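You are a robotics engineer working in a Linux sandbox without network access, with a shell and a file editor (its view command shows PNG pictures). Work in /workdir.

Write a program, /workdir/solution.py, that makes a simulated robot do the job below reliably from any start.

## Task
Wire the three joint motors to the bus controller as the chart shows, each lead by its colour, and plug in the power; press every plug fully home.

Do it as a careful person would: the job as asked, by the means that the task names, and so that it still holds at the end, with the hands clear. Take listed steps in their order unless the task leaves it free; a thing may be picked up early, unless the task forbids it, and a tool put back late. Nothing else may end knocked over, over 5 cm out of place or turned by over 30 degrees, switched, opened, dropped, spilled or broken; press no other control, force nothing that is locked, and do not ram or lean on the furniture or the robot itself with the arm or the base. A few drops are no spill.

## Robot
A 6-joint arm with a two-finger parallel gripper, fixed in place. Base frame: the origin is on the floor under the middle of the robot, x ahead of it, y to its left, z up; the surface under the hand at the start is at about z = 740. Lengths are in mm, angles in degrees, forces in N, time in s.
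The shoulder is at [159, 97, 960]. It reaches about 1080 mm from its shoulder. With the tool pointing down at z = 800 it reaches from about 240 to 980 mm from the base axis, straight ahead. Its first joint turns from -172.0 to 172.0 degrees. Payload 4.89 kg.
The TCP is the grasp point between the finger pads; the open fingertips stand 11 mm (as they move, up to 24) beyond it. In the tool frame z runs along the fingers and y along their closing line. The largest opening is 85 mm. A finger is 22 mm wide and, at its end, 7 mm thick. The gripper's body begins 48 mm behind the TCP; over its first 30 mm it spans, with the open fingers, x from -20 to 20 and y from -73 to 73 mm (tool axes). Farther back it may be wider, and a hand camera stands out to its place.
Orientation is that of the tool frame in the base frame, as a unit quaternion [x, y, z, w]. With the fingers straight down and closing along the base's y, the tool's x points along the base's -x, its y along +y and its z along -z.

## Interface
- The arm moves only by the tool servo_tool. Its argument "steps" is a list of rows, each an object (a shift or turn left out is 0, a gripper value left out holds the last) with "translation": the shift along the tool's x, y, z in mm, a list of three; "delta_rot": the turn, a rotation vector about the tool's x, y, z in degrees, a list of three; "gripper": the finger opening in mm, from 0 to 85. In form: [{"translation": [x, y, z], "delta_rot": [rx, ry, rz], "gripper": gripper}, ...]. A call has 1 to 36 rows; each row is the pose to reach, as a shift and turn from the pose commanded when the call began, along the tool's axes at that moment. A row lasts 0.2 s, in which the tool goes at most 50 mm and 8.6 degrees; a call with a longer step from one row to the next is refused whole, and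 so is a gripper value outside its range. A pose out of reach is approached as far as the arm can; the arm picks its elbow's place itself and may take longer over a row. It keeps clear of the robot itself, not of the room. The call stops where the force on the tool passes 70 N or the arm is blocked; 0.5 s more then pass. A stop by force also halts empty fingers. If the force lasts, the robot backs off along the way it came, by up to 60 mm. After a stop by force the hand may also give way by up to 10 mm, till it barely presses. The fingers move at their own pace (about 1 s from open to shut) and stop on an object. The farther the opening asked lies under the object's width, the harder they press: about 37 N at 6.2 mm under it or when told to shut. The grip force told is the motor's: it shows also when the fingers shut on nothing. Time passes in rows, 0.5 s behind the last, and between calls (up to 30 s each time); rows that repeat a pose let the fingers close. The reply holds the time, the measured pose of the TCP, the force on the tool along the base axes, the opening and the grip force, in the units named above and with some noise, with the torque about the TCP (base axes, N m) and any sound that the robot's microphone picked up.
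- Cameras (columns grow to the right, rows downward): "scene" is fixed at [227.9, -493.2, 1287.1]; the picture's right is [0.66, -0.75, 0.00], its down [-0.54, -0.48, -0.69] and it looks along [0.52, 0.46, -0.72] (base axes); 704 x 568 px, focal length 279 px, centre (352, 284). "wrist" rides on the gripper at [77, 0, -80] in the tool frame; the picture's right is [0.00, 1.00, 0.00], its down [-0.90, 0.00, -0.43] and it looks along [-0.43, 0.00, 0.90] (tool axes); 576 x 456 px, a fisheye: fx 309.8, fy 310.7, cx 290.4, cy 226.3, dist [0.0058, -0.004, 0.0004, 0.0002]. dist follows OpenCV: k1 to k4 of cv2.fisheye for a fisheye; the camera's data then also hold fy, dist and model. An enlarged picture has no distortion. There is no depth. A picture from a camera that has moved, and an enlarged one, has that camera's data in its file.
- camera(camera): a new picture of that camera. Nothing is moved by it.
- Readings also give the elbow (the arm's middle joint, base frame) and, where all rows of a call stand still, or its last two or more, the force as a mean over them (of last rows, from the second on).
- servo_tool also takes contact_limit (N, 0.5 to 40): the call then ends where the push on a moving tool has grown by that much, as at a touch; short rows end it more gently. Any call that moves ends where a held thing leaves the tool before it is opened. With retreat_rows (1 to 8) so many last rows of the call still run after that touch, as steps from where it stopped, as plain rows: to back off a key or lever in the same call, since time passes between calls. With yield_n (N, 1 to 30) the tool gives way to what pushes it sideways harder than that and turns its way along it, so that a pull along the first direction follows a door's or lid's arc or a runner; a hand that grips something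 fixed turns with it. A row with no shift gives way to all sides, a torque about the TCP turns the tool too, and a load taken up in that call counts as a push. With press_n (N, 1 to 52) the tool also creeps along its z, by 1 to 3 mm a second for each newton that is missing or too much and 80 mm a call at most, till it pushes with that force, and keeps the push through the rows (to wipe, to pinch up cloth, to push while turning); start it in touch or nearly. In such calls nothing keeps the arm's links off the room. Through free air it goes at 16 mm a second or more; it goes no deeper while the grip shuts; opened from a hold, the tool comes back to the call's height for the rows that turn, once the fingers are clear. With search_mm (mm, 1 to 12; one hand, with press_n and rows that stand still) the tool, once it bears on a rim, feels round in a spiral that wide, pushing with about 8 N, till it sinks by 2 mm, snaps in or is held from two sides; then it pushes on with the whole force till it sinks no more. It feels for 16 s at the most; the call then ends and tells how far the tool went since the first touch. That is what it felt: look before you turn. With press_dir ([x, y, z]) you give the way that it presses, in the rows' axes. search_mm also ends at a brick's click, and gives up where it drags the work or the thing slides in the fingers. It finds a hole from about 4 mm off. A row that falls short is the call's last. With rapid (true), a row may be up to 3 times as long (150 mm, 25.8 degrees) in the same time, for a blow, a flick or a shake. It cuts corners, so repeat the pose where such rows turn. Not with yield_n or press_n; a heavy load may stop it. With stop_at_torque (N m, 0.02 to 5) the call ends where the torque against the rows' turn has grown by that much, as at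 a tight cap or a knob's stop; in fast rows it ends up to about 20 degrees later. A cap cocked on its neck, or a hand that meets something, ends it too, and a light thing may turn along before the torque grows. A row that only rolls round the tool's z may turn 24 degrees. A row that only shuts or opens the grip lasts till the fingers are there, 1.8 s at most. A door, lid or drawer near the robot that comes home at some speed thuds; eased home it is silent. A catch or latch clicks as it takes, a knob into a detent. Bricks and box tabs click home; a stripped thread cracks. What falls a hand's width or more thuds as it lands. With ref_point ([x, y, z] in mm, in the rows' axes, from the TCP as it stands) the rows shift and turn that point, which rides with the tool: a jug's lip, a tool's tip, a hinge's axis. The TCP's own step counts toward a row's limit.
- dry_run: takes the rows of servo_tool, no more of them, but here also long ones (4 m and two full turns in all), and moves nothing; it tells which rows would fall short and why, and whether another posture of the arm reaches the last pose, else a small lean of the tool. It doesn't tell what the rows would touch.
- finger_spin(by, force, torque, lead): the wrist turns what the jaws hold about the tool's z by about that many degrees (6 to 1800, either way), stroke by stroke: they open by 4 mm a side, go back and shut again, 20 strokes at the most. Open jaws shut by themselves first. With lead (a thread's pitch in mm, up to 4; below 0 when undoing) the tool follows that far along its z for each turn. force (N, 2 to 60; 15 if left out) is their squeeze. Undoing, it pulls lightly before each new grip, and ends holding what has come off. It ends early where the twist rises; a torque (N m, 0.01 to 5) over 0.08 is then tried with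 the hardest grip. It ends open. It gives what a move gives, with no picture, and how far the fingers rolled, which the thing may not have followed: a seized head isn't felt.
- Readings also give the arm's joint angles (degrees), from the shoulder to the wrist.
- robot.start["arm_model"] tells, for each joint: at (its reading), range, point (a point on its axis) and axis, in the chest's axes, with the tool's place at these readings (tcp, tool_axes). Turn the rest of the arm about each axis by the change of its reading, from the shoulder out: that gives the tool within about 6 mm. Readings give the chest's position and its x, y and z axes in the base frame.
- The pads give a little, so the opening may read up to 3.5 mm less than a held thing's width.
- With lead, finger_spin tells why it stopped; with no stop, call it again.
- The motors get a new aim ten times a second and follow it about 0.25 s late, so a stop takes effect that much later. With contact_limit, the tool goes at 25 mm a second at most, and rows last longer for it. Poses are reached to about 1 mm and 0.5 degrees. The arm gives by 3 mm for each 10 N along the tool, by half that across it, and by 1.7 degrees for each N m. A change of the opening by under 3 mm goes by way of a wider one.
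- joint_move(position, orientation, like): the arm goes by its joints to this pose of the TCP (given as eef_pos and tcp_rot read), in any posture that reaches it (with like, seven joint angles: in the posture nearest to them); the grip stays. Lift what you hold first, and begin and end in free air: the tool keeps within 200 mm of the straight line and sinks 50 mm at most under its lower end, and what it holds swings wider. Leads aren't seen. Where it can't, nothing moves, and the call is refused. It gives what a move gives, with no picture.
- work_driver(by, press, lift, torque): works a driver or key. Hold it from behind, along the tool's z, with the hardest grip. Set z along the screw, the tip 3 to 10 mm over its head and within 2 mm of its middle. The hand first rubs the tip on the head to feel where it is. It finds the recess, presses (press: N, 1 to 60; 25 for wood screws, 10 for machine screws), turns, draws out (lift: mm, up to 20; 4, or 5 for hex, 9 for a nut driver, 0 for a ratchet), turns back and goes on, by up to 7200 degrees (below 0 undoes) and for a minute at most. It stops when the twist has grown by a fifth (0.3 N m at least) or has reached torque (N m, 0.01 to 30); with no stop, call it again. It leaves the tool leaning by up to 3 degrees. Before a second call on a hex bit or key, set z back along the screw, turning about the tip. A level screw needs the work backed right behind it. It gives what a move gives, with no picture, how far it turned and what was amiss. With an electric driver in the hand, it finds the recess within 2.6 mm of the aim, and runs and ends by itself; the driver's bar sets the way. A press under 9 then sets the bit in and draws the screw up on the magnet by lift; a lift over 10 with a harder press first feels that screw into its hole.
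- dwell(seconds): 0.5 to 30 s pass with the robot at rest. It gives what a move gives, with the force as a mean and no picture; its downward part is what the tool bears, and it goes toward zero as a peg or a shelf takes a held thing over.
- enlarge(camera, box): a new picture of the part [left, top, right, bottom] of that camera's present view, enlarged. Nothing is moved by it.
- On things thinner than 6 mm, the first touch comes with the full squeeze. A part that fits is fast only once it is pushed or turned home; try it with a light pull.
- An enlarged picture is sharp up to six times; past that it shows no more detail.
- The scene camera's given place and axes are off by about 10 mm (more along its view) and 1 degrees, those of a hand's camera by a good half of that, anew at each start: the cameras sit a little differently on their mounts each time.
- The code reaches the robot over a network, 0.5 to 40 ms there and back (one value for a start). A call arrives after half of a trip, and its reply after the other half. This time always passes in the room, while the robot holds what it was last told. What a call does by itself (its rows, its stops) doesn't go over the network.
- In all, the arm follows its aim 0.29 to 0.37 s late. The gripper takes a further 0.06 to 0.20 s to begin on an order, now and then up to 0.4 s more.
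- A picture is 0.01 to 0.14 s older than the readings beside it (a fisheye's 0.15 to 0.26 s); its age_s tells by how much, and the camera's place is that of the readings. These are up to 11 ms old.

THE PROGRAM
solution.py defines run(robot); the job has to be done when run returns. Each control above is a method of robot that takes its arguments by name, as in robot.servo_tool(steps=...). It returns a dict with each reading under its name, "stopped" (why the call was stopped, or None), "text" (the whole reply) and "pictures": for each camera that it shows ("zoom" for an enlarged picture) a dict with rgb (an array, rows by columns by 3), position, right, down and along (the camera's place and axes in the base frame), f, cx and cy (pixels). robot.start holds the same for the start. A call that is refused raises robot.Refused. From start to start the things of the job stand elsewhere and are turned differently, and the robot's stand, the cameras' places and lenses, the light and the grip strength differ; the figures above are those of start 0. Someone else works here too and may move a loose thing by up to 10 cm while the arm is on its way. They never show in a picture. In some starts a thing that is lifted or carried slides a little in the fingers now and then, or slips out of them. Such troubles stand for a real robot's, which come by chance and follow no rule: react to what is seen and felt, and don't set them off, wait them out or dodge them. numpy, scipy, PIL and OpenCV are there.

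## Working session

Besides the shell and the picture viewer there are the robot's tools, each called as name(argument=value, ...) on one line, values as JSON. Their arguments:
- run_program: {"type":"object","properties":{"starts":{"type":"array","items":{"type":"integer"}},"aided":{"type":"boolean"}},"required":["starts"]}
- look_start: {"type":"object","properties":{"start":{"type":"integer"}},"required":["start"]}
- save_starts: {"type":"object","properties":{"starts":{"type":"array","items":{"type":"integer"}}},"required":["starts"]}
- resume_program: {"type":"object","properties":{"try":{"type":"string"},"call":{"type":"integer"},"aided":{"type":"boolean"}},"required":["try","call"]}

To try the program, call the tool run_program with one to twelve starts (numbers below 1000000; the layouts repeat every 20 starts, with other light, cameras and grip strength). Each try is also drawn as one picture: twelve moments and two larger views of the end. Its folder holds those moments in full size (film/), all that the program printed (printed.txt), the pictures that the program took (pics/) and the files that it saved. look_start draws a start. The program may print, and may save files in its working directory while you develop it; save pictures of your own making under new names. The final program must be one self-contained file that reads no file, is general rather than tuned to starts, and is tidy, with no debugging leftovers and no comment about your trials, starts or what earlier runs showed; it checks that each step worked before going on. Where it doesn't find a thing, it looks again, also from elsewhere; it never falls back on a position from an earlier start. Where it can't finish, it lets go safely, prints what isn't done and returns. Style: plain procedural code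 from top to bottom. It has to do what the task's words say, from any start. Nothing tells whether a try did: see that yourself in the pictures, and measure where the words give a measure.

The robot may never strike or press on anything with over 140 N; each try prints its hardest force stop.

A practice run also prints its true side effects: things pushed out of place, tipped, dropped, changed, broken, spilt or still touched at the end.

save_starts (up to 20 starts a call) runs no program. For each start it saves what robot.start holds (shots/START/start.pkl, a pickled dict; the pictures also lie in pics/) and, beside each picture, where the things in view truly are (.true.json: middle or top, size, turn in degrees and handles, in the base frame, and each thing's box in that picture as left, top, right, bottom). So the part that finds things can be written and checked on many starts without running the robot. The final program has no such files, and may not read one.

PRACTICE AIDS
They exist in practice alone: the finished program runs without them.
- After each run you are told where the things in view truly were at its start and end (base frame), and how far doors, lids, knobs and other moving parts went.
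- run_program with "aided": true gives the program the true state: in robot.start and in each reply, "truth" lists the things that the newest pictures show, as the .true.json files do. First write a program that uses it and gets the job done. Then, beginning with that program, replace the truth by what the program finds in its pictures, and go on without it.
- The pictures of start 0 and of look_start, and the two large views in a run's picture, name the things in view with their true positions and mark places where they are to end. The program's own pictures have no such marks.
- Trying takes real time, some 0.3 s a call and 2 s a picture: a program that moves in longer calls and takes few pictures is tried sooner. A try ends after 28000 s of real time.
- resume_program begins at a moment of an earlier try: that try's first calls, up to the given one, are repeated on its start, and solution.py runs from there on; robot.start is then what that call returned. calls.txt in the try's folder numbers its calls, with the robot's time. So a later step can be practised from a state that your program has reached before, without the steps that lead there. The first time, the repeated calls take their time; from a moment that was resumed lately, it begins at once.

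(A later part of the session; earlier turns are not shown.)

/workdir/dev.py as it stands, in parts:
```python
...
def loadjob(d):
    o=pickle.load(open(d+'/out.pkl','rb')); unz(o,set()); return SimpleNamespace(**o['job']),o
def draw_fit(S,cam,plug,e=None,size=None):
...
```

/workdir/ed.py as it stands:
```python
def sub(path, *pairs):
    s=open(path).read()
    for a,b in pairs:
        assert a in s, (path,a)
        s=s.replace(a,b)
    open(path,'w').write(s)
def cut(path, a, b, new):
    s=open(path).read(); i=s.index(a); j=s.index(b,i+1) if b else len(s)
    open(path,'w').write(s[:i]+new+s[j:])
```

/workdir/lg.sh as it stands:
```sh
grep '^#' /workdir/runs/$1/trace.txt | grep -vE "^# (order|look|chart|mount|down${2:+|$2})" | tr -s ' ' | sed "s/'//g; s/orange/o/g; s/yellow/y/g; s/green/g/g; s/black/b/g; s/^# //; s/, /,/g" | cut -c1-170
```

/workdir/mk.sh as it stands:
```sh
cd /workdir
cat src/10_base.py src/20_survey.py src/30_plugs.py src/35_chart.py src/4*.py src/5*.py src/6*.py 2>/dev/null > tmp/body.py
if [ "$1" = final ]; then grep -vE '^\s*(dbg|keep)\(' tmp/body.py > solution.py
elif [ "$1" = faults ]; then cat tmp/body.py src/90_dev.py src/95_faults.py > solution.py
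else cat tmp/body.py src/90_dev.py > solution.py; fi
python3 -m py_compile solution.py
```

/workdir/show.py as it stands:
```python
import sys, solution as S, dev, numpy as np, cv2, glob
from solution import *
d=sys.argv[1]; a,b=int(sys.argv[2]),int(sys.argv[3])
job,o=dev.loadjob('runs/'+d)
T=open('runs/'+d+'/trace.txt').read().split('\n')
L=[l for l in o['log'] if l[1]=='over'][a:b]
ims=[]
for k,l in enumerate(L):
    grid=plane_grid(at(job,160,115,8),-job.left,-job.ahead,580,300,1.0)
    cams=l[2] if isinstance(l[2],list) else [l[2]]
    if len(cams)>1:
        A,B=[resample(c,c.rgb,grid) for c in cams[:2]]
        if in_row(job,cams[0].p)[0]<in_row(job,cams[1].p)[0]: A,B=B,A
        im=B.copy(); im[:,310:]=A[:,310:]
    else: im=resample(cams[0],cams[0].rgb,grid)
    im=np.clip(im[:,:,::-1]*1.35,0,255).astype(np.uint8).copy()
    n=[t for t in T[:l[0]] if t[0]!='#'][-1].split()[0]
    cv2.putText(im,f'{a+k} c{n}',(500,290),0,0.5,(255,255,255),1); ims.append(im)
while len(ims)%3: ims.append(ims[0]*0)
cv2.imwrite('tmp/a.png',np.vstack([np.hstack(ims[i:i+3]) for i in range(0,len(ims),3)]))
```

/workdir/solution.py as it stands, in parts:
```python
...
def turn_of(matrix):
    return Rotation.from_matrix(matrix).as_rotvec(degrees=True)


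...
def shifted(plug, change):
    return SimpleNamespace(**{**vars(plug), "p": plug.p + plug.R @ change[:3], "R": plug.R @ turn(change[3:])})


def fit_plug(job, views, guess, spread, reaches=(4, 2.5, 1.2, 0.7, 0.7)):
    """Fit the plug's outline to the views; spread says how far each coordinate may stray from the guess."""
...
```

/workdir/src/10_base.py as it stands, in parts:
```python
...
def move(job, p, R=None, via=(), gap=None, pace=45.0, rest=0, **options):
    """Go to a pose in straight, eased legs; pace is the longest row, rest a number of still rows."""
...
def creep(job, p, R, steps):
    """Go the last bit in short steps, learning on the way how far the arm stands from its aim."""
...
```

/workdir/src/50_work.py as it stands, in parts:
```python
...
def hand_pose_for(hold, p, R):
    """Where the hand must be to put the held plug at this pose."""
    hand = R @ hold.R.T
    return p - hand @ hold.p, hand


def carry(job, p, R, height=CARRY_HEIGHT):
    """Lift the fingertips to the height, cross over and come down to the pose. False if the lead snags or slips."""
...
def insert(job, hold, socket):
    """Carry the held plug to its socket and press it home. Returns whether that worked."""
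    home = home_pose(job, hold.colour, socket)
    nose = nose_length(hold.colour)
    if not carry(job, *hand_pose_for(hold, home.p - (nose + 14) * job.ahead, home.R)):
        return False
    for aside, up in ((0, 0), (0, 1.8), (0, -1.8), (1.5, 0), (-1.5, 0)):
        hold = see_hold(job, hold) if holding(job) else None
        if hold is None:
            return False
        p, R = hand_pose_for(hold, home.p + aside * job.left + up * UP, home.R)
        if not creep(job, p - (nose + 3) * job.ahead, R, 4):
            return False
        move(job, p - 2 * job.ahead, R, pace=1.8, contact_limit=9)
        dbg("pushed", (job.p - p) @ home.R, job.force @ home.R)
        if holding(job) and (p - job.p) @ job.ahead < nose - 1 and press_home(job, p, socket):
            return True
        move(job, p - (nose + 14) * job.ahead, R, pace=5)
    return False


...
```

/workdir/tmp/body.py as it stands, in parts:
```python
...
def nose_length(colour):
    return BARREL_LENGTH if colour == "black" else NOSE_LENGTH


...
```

View /workdir/tmp/a.png

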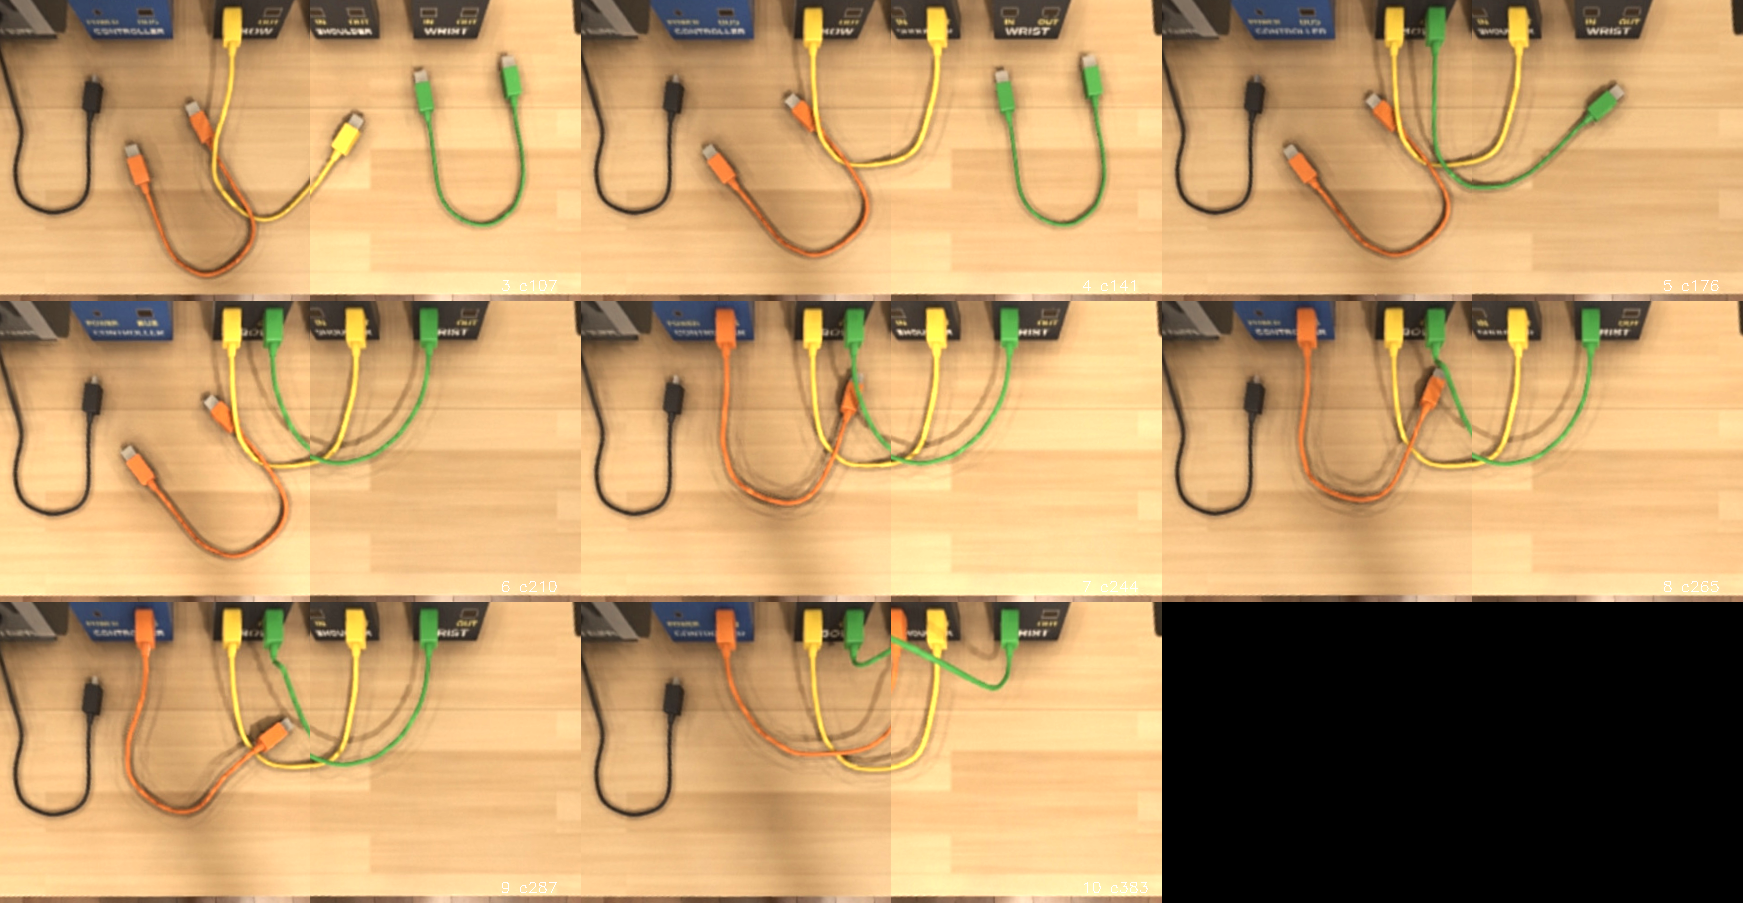

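```bash
cd /workdir && sh lg.sh 018_start170 'under|steps' | tail -34 | cut -c1-140; N=$(grep -n "^# do black" runs/018_start170/trace.txt | head -1 | cut -d: -f1); sed -n "$((N)),$((N+22))p" runs/018_start170/trace.txt | cut -c1-250
```

```text
socket 6 [0.06 0.2 0.76] [-0.91 2.41 -0.78] 0.87
over {b: [(-50,70,0,0.88)]}
seen b [-49.31 69.95 6.17] head -4.09 up [-0.02 0.02 1. ] 0.69 cost 0.0 23 [-2. 0. -3.67]
do b 0 
hold [ 1.59 0.11 -1.02] [ -0.02 -15.03 0.09] 0.69
pushed [-6.8 -0.07 -0.56] [-0.85 0.42 -0.1 ]
pressed False [-6.38 0.78 -0.16]
hold [ 1.13 -0.21 -4.2 ] [-0. 0.88 -0.14] 0.74
pushed [-3.58 0. -1.36] [-6.01 -0.21 -1.3 ]
pressed False [-1.32 0.28 -1.36]
hold [ 0.06 0.07 -0.83] [-0. 1.5 -0.37] 0.7
pushed [-3.35 0.14 0.81] [ 0.57 -0. 2.1 ]
pressed False [-1.16 0.21 0.81]
hold [-0.01 0.47 0.07] [-0.01 1.18 0.4 ] 0.77
pushed [-5.12 -0.75 -0.46] [ 0.42 -1.41 -2.6 ]
pressed False [-0.95 -0.54 -0.66]
hold [ 0.07 -0.14 -0.4 ] [-0. 0.48 0.3 ] 0.7
pushed [-3.52 1.76 -0.72] [-3.67 4.39 -0.9 ]
pressed False [-0.76 1.97 -0.92]
put at [-50. 70. 6.5] 0
over {b: [(-50,70,0,0.88)]}
seen b [-50.18 69.01 5.81] head 0.01 up [-0. 0.03 1. ] 0.66 cost 0.0 23 [-2. -0. -3.31]
do b 0 
hold [ 0.53 -0.37 0.01] [-0. 0.85 -0.05] 0.65
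pushed [-3.8 -0.16 -1.01] [-7.43 -1.05 -0.6 ]
pressed True [ 1.15 -0.17 -0.61]
socket 0 [ 0.48 -0.07 -0.22] [-0.3 1.31 -0.1 ] 0.65
socket 1 [-0.31 -0.08 0.7 ] [0.52 0.68 0.28] 0.81
socket 2 [0.28 0.08 0.22] [ 0.96 -0.07 0.08] 0.95
socket 3 [ 0.47 -0.25 -0.08] [-2.32 0.4 -0.13] 0.87
socket 4 [-0.03 0.2 0.32] [ 0.91 0.12 -0.03] 0.94
socket 5 [ 0.24 -0.28 -0.28] [-2.07 -0.17 -0.21] 0.89
socket 6 [-0.01 0.15 0.58] [-2.1 1.91 -0.99] 0.75
peak MB 282 cpu s 59
# do black 0 
329 547.3 take_plug>take>move>send n=5 {} aim[-49.9  71.9  88. ] at[-49.2  72.1  87.2] F[-0.5 -0.5 -0.1] gap 23.6 [-32, 39, 0, 85, 124, 90, 17] []
330 549.5 take_plug>take>move>send n=3 {'contact_limit': 5} aim[-49.9  71.9  50.5] at[-49.3  71.6  51.1] F[-0.5 -0.2  0.4] gap 23.6 [-32, 42, 0, 86, 128, 90, 17] []
331 550.6 take>creep>move>send n=2 {'contact_limit': 6} aim[-49.9  71.9  45.5] at[-50.2  72.1  46.5] F[ 1.5  0.1 -0.9] gap 23.6 [-32, 42, 0, 86, 129, 90, 17] []
332 551.9 take>creep>move>send n=3 {'contact_limit': 6} aim[-49.9  71.9  40.5] at[-50.1  72.4  40.6] F[ 0.1  0.2 -1.3] gap 23.6 [-32, 43, 0, 86, 129, 90, 17] []
333 553.6 take_plug>take>move>send n=5 {'contact_limit': 4} aim[-49.9  71.9  26.5] at[-50.2  71.9  26.6] F[-0.   0.3  0.1] gap 23.6 [-32, 44, 0, 87, 131, 90, 17] []
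# down [-0.04  0.25  0.1 ]
334 554.9 take_plug>take>set_fingers>send n=1 {} aim[-49.9  71.9  26.5] at[-50.2  71.9  26.6] F[ 0.1 -0.1 -0.2] gap 15.4 [-32, 44, 0, 87, 131, 90, 17] []
335 558.1 insert>carry>move>send n=8 {'contact_limit': 6} aim[-49.9  71.9  84. ] at[-50.2  71.5  83.6] F[-0.   0.3  0.3] gap 15.4 [-32, 40, 0, 85, 124, 90, 17] []
336 560.6 insert>carry>move>send n=6 {'contact_limit': 6} aim[-21.5  40.4  84. ] at[-20.8  40.2  83.2] F[ 0.9  0.1 -0.1] gap 15.4 [-35, 41, 0, 82, 124, 90, 10] []
337 562.2 insert>carry>move>send n=3 {'contact_limit': 6} aim[-21.5  40.4  62.4] at[-20.6  40.1  62.2] F[-0.4 -0.6 -0.2] gap 15.4 [-35, 43, 0, 82, 126, 90, 10] []
338 do_step>insert>see_hold>look_closely enlarge
# hold [ 1.59  0.11 -1.02] [ -0.02 -15.03   0.09] 0.69
339 564.1 insert>creep>move>send n=3 {'contact_limit': 6} aim[-21.4  36.6  62.8] at[-21.7  36.3  61.8] F[ 0.4  0.  -0.6] gap 15.4 [-36, 50, 0, 67, 103, 88, 9] []
340 565.2 insert>creep>move>send n=2 {'contact_limit': 6} aim[-21.4  32.8  63.1] at[-21.   33.1  62.5] F[-0.7 -1.3 -0.3] gap 15.4 [-36, 50, 0, 66, 102, 88, 9] []
341 566.3 insert>creep>move>send n=2 {'contact_limit': 6} aim[-21.4  29.   63.4] at[-21.1  28.6  63.7] F[-0.3 -0.1  0.3] gap 15.4 [-36, 50, 0, 65, 101, 88, 9] []
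342 567.4 insert>creep>move>send n=2 {'contact_limit': 6} aim[-21.3  25.3  63.8] at[-20.6  24.9  63.8] F[-0.3  0.3 -0.3] gap 15.4 [-36, 51, 0, 64, 101, 87, 9] []
343 569.8 do_step>insert>move>send n=10 {'contact_limit': 9} aim[-21.3  14.3  63.8] at[-21.3  19.1  63.2] F[-0.4  0.8 -0.1] gap 14.6 [-36, 52, 0, 62, 100, 88, 9] ["stopped in row 10: the force on the tool changed by as much as was asked; the commande
# pushed [-6.8  -0.07 -0.56] [-0.85  0.42 -0.1 ]
344 571.3 insert>press_home>move>send n=4 {} aim[-21.2  17.6  63.8] at[-21.5  19.   63.4] F[ 1.4  5.9 -0.6] gap 14.6 [-36, 52, 0, 62, 100, 88, 10] []
345 572.8 insert>press_home>move>send n=4 {} aim[-21.2  16.1  63.8] at[-21.6  18.7  63.5] F[2.  9.8 0.6] gap 14.6 [-36, 52, 0, 62, 99, 88, 10] []
346 574.1 insert>press_home>move>send n=3 {} aim[-21.2  15.1  63.8] at[-21.6  18.7  63.6] F[ 0.8 11.7  0.7] gap 14.6 [-36, 52, 0, 62, 99, 88, 9] []
347 575.4 insert>press_home>move>send n=3 {} aim[-21.2  14.1  63.8] at[-22.1  18.9  63.5] F[ 2.2 14.2  0.9] gap 14.6 [-36, 52, 0, 61, 99, 88, 10] []
```

```bash
cd /workdir && python3 show.py 018_start161 0 12 && cp tmp/a.png tmp/b.png && sh lg.sh 018_start161 'under|pushed|socket|hold|pressed' | grep -E "^(steps|do|tow|put|missed)" | tr '\n' ';'
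```

```text
steps [(oR aside,24),(oR aside,25),(yR aside,40),(oR aside,40),(yR aside,43)];do o 4 aside;put at [168. 56. 6.5] -0.0;steps [(yL,29),(yL,29),(yR aside,45),(yR aside,50),(yR aside,59)];do y 2 ;steps [(yR,72),(yR,72),(yR aside,106),(yR aside,121),(oR,132)];do y 5 ;steps [(oR,2),(gL,2),(oL,3),(gR,108)];do g 3 ;steps [(gR,0),(oR,55),(oL,56)];do g 6 ;steps [(oR,0),(oL,1)];do o 1 ;steps [(oR,0)];do o 4 ;tow [179. 55. 0.7] 12.27;tow to [190. 56. 6.5];steps [(oR,0)];do o 4 ;tow [198.32 68.09 0.7 ] 32.23;tow to [176. 56. 6.5];steps [(oR,0)];do o 4 ;steps [(bR,0)];do b 0 ;
```

View /workdir/tmp/b.png

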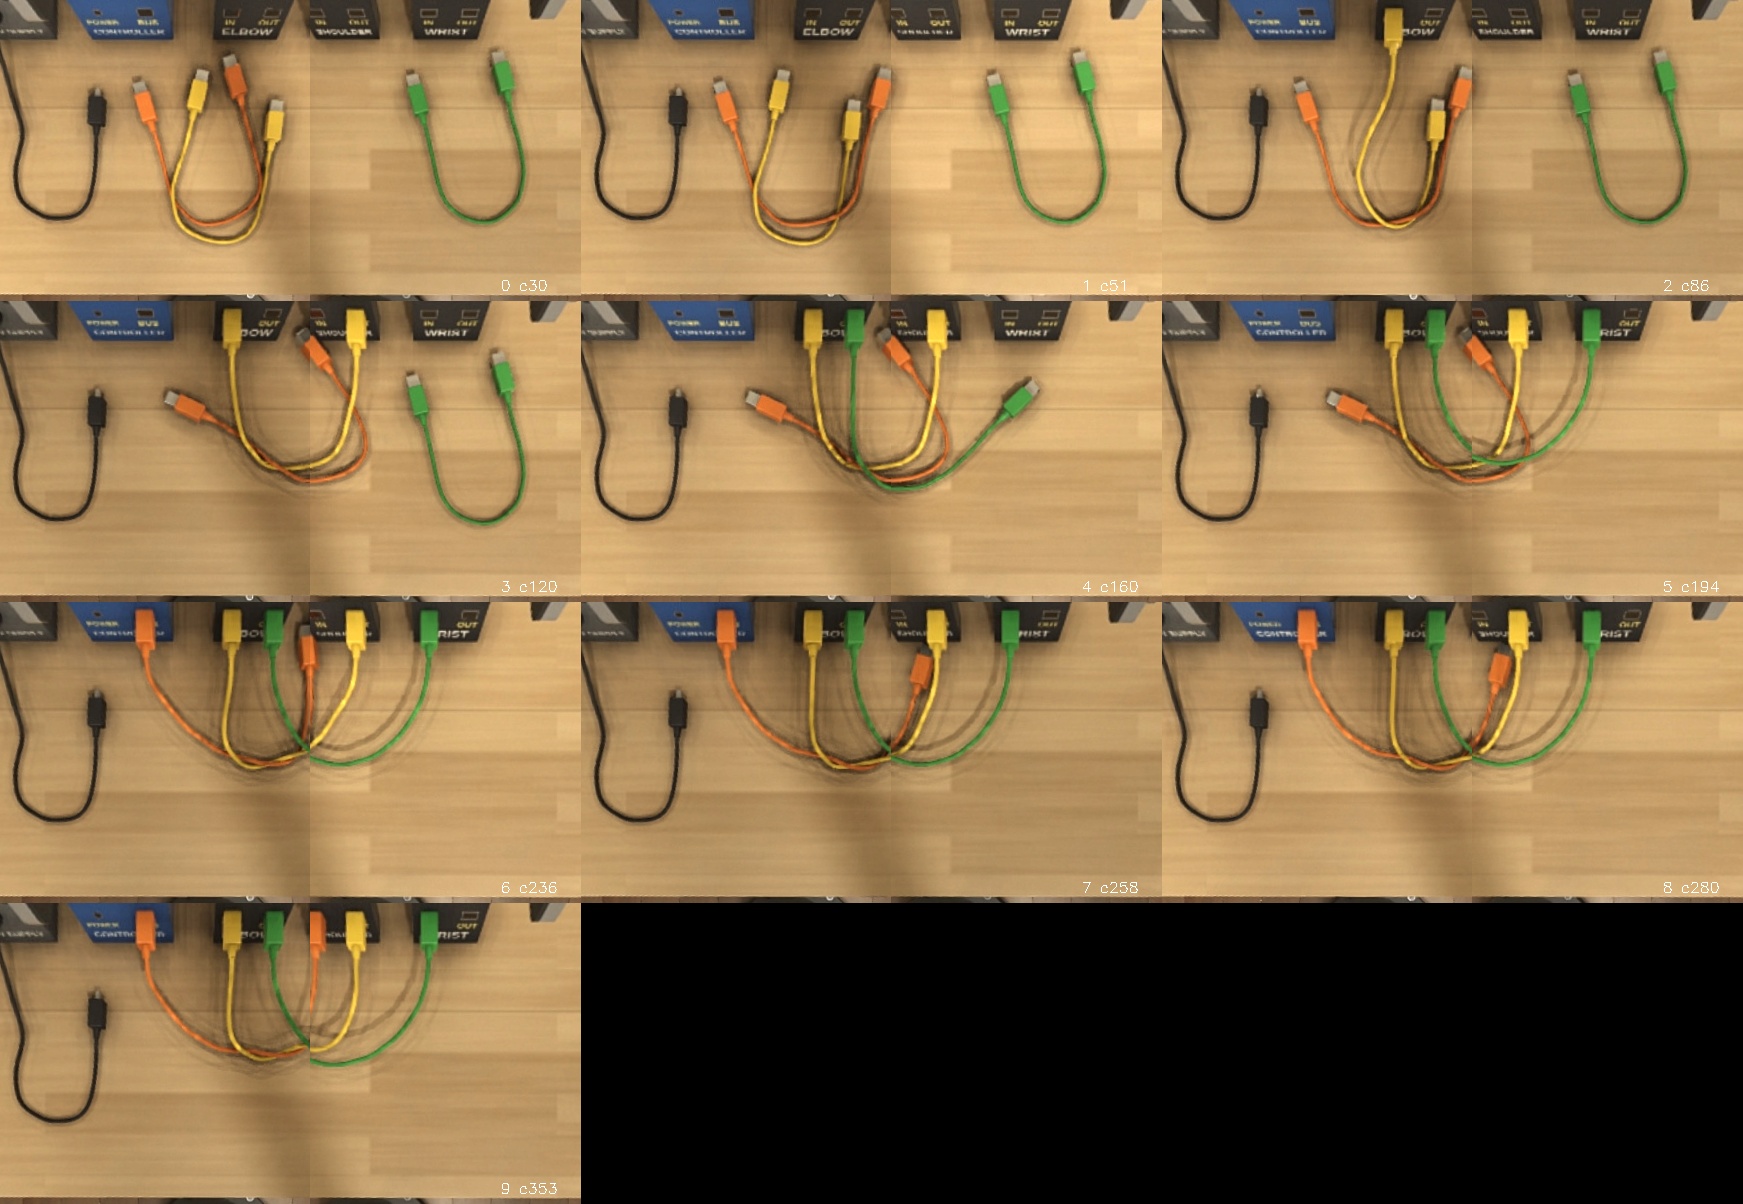

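```bash
cd /workdir && cat dev.py | head -60; cat t_hold3.py
```

```text
import json,glob,pickle,cv2,numpy as np
def loadpic(path):
    d=json.load(open(path.replace('.png','.json'))); d['rgb']=cv2.imread(path)[:,:,::-1]; return d
from types import SimpleNamespace
def unz(o,seen):
    if id(o) in seen: return
    seen.add(id(o))
    if isinstance(o,SimpleNamespace):
        if isinstance(getattr(o,'rgb',None),bytes): o.rgb=cv2.imdecode(np.frombuffer(o.rgb,np.uint8),1)
        for v in vars(o).values(): unz(v,seen)
    elif isinstance(o,(list,tuple)):
        for v in o: unz(v,seen)
    elif isinstance(o,dict):
        for v in o.values(): unz(v,seen)
def loadjob(d):
    o=pickle.load(open(d+'/out.pkl','rb')); unz(o,set()); return SimpleNamespace(**o['job']),o
def draw_fit(S,cam,plug,e=None,size=None):
    im=cam.rgb[:,:,::-1].copy()
    pts,_,_,_=S.outline(cam,plug)
    for u,v in S.project(cam,plug.p+pts@plug.R.T): cv2.circle(im,(int(u*16),int(v*16)),20,(255,0,255),-1,cv2.LINE_AA,4)
    if e is not None:
        for (u,v),w in zip(e.pixels,e.sure):
            if w>0.3: cv2.circle(im,(int(u*16),int(v*16)),16,(255,255,0),-1,cv2.LINE_AA,4)
    im=im[::-1,::-1]
    return cv2.resize(im,(size,size),interpolation=cv2.INTER_AREA) if size else im
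def woodof(S,job,cam):
    return np.median(S.resample(cam,cam.rgb,S.plane_grid(S.at(job,200,160,0),-job.left,-job.ahead,400,200,2)).reshape(-1,3),0)
import solution as S, dev, numpy as np, cv2, glob,time,sys
from solution import *
np.set_printoptions(suppress=True,precision=2,linewidth=200)
ims=[]
for d in sys.argv[1:]:
    job,o=dev.loadjob('runs/'+d)
    for l in [l for l in o['log'] if l[1]=='hold']:
        _,_,cam,guess,plug,job.p,job.R,job.gap=l
        out=[]
        for sp in ([1.2, 2, 0.8, 0.3, 2.0, 0.5],[4,3,3,1,8,2]):
            plug=fit_plug(job,[cam],guess,np.array(sp),(2,1.2,.7,.7))
            out.append(f"{(plug.p-guess.p)@guess.R} {turn_of(guess.R.T@plug.R)} tip{(plug.p+27*plug.R[:,0]-guess.p-27*guess.R[:,0])@guess.R} {plug.support:.2f} n{(~plug.edges[0].metal).sum()}")
            if sp[0]<2 and plug.support<0.85: ims.append(dev.draw_fit(S,cam,plug,plug.edges[0],450))
        print(d,guess.colour[0],' | '.join(out))
if ims: cv2.imwrite('tmp/a.png',np.hstack(ims[:4]))
```

```bash
cd /workdir && cat > t_hold4.py <<'E'
import solution as S, dev, numpy as np, cv2, glob,time,sys
from solution import *
np.set_printoptions(suppress=True,precision=2,linewidth=200)
job,o=dev.loadjob('runs/'+sys.argv[1])
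L=[l for l in o['log'] if l[1]=='hold' and l[3].colour=='black']
ims=[]
for l in (L[0],L[-1]):
    _,_,cam,guess,plug,job.p,job.R,job.gap=l
    for ahead, up, pitch in ((0, 0, 0), (0, -4, 0), (-4, 0, 0), (4, 0, 0), (0, -2, 15), (0, -2, -15), (0, -8, 0), (-8, 0, 0)):
        start = shifted(guess, np.array([ahead, 0, up, 0, pitch, 0]))
        fit = fit_plug(job, [cam], start, np.array([4, 3, 3, 1, 8, 2]), (2, 1.2, 0.7, 0.7))
        e=fit.edges[0]
        print((ahead,up,pitch),(fit.p-guess.p)@guess.R,turn_of(guess.R.T@fit.R),round(fit.support,2),(~e.metal).sum(), (e.sure*(abs(e.offset)<.4))[e.metal].mean().round(2))
        if pitch==-15 or (ahead,up,pitch)==(0,0,0): ims.append(dev.draw_fit(S,cam,fit,e,480))
cv2.imwrite('tmp/a.png',np.clip(np.hstack(ims)*1.5,0,255).astype(np.uint8))
E
python3 t_hold4.py 018_start170
```

```text
(0, 0, 0) [0.56 0.24 0.22] [-0.   -0.29  0.16] 0.56 29 0.58
(0, -4, 0) [ 2.36  0.29 -2.48] [-0.   -1.61  0.25] 0.64 29 0.3
(-4, 0, 0) [-0.23  0.08  1.17] [ 0.    1.06 -0.09] 0.52 29 0.38
(4, 0, 0) [ 2.61  0.08 -0.41] [-0.    1.64  0.16] 0.49 28 0.27
(0, -2, 15) [ 0.5  -0.05 -1.82] [ 0.   15.08  0.06] 0.35 23 0.0
(0, -2, -15) [ 1.59  0.11 -1.02] [ -0.02 -15.03   0.09] 0.67 34 0.06
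(0, -8, 0) [ 0.53  0.71 -7.88] [-0.    0.31 -0.12] 0.07 28 0.0
(-8, 0, 0) [-7.9  -0.76  0.1 ] [0.   0.09 0.04] 0.17 58 0.0
(0, 0, 0) [ 0.53 -0.39  0.01] [-0.    0.99 -0.08] 0.64 29 0.1
(0, -4, 0) [ 2.   -0.24 -3.42] [-0.    0.82  0.24] 0.38 29 0.12
(-4, 0, 0) [-0.29 -0.39  1.06] [-0.01  2.61 -0.03] 0.6 28 0.22
(4, 0, 0) [ 3.5  -0.03 -0.09] [-0.   -0.37  0.02] 0.35 28 0.1
(0, -2, 15) [ 0.46 -0.14 -1.83] [ 0.   15.03  0.05] 0.33 24 0.0
(0, -2, -15) [ 1.75 -0.18 -1.9 ] [  0.   -14.65   0.01] 0.51 34 0.1
(0, -8, 0) [ 1.03 -0.64 -7.7 ] [ 0.   -0.05  0.09] 0.14 29 0.0
(-8, 0, 0) [-7.37  0.66  0.14] [ 0.02  0.41 -0.24] 0.12 58 0.0
```

View /workdir/tmp/a.png

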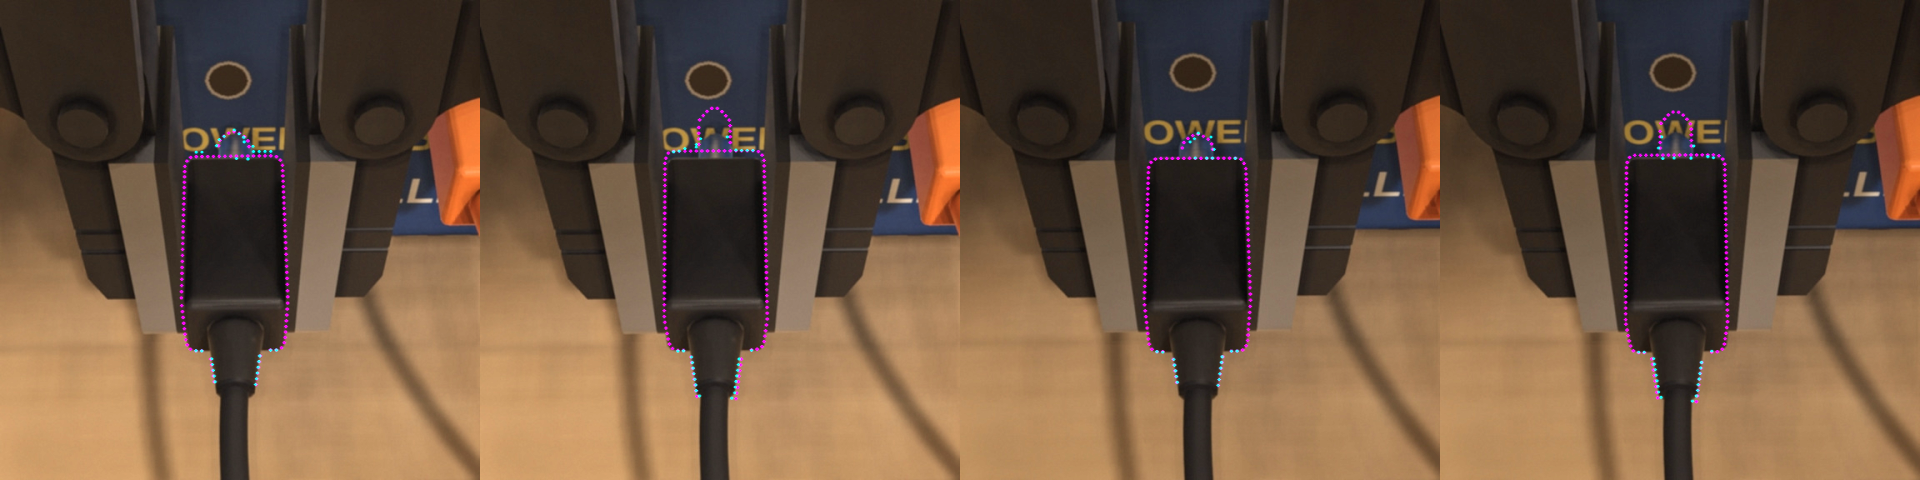

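```bash
cd /workdir && python3 show.py 018_start164 0 12 && sh lg.sh 018_start164 'pushed|socket|hold|pressed' | grep -E "^(under|seen o|do|tow|put|missed)" | cut -c1-110 | tr '\n' ';'
```

```text
under {g: {y}};do g 3 aside;put at [194. 66. 6.5] 0.0;under {g: {y}};seen o [103.8 52.16 6.55] head 8.49 up [-0. -0.01 1. ] 0.88 cost 0.0 23 [-2. -0. -4.];do o 4 aside;put at [56. 58. 6.5] -0.0;under {g: {y}};do y 2 ;under {o: {y},g: {y}};do y 5 ;under {g: {y}};do g 6 ;under {g: {y}};do g 3 ;under {g: {y}};seen o [56.92 58.85 6.62] head 9.06 up [-0. 0.02 1. ] 0.94 cost 12.26 23 [-2. 0. -3.99];do o 4 ;tow [ 62.72 102.07 0.7 ] 12.05;tow to [50. 62. 6.5];under {g: {y}};seen o [46.99 62.39 6.73] head 16.98 up [-0. 0.02 1. ] 0.95 cost 32.65 23 [ 1. -1.5 -1. ];do o 4 ;tow [ 58.44 106.49 0.7 ] 18.03;tow to [54. 88. 6.5];under {g: {y}};seen o [53.59 87.56 6.6 ] head 12.59 up [-0.01 0.03 1. ] 0.92 cost 0.0 23 [-2. 0. -3.99];do o 4 ;under {y: {o},g: {o,y}};seen o [27.79 60.4 6.72] head 46.25 up [-0.01 -0.04 1. ] 0.96 cost 0.0 23 [-2. -0. -3.98];do o 1 ;under {y: {o},g: {o,y}};do b 0 ;
```

View /workdir/tmp/a.png

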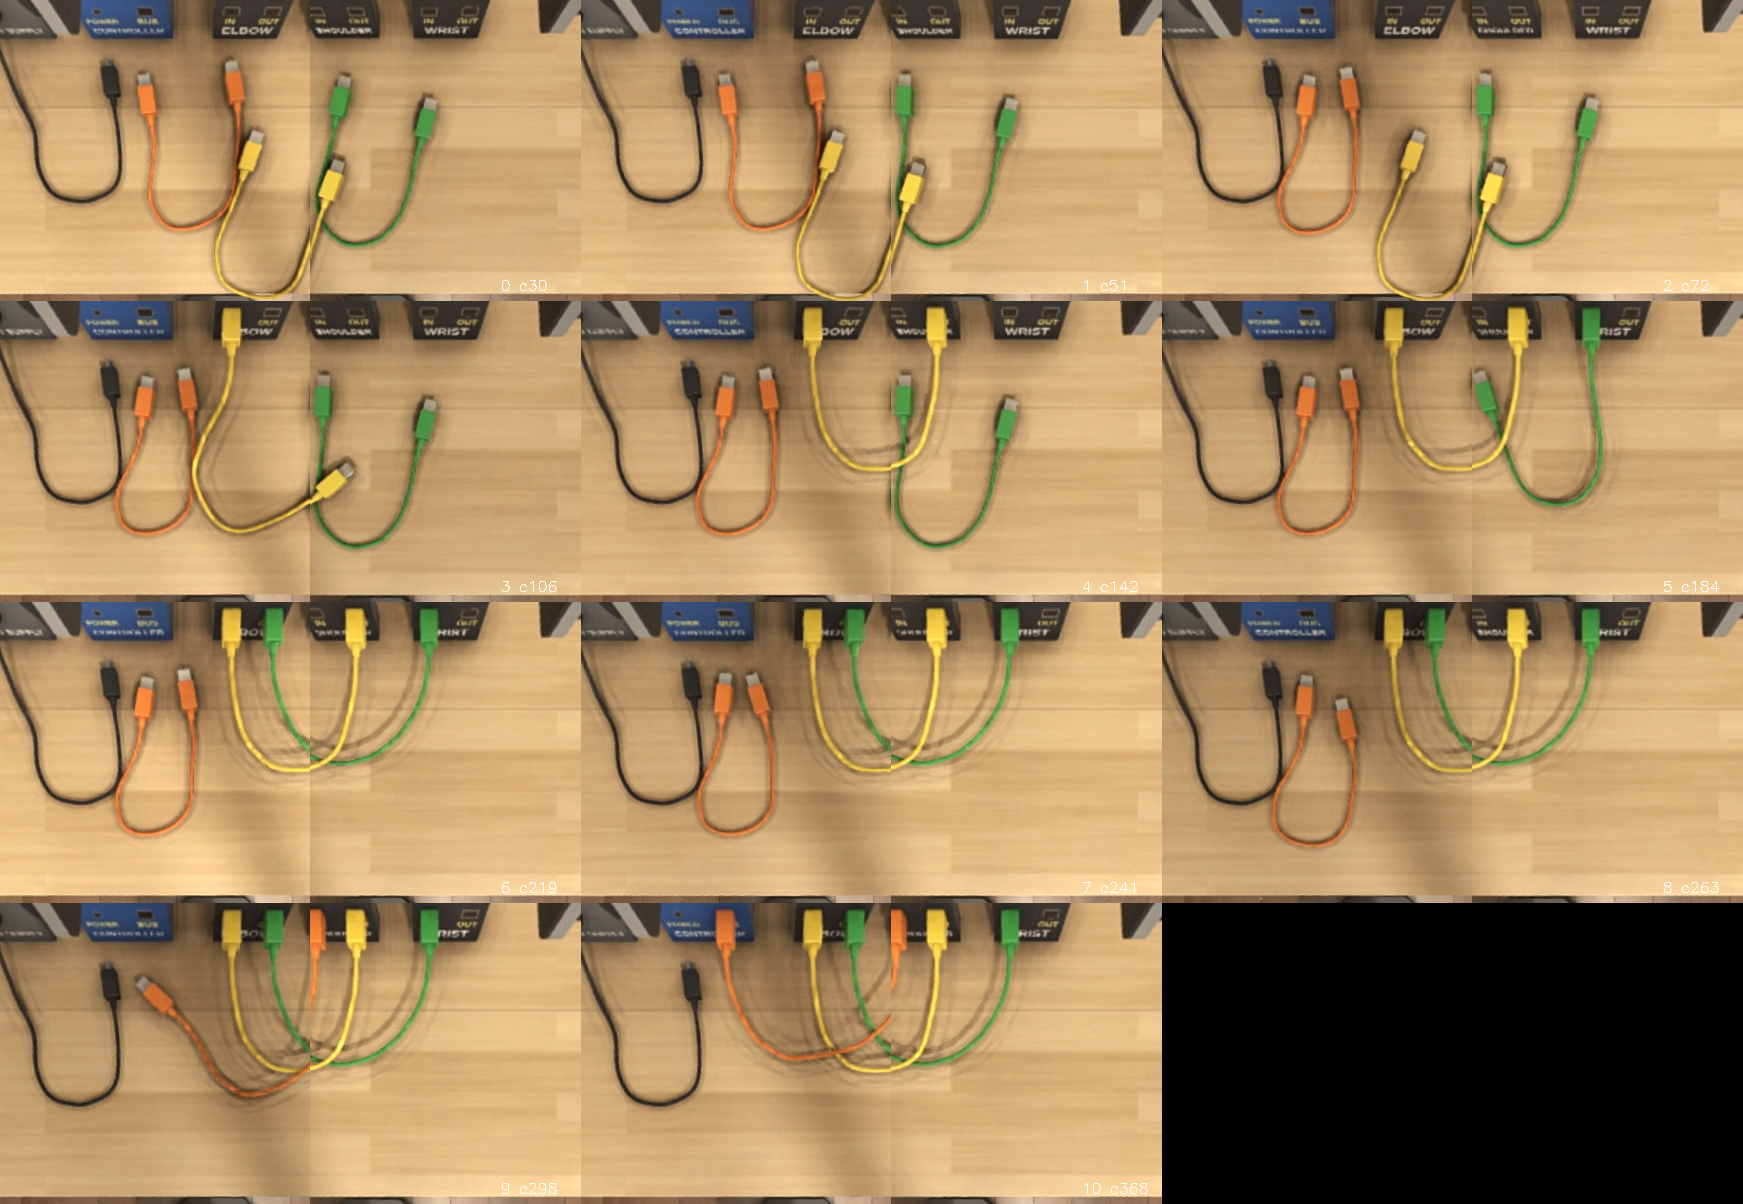

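```bash
cd /workdir && cat > tmp/e.py <<'E'
from ed import *
sub('src/50_work.py',('''    nose = nose_length(hold.colour)
    if not carry(job, *hand_pose_for(hold, home.p - (nose + 14) * job.ahead, home.R)):
''','''    nose = nose_length(hold.colour)
    # The black plug is checked farther out, where it shows against the table instead of the dark box.
    stand_off = (nose + (48 if hold.colour == "black" else 14)) * job.ahead
    if not carry(job, *hand_pose_for(hold, home.p - stand_off, home.R)):
'''),('''        if not creep(job, p - (nose + 3) * job.ahead, R, 4):
''','''        if not (move(job, p - (nose + 14) * job.ahead, R, pace=5, contact_limit=6)
                and creep(job, p - (nose + 3) * job.ahead, R, 4)):
'''),('''        move(job, p - (nose + 14) * job.ahead, R, pace=5)
''','''        move(job, p - stand_off, R, pace=5)
'''))
E
PYTHONPATH=. python3 tmp/e.py && sh mk.sh
```

```text
(no output)
```

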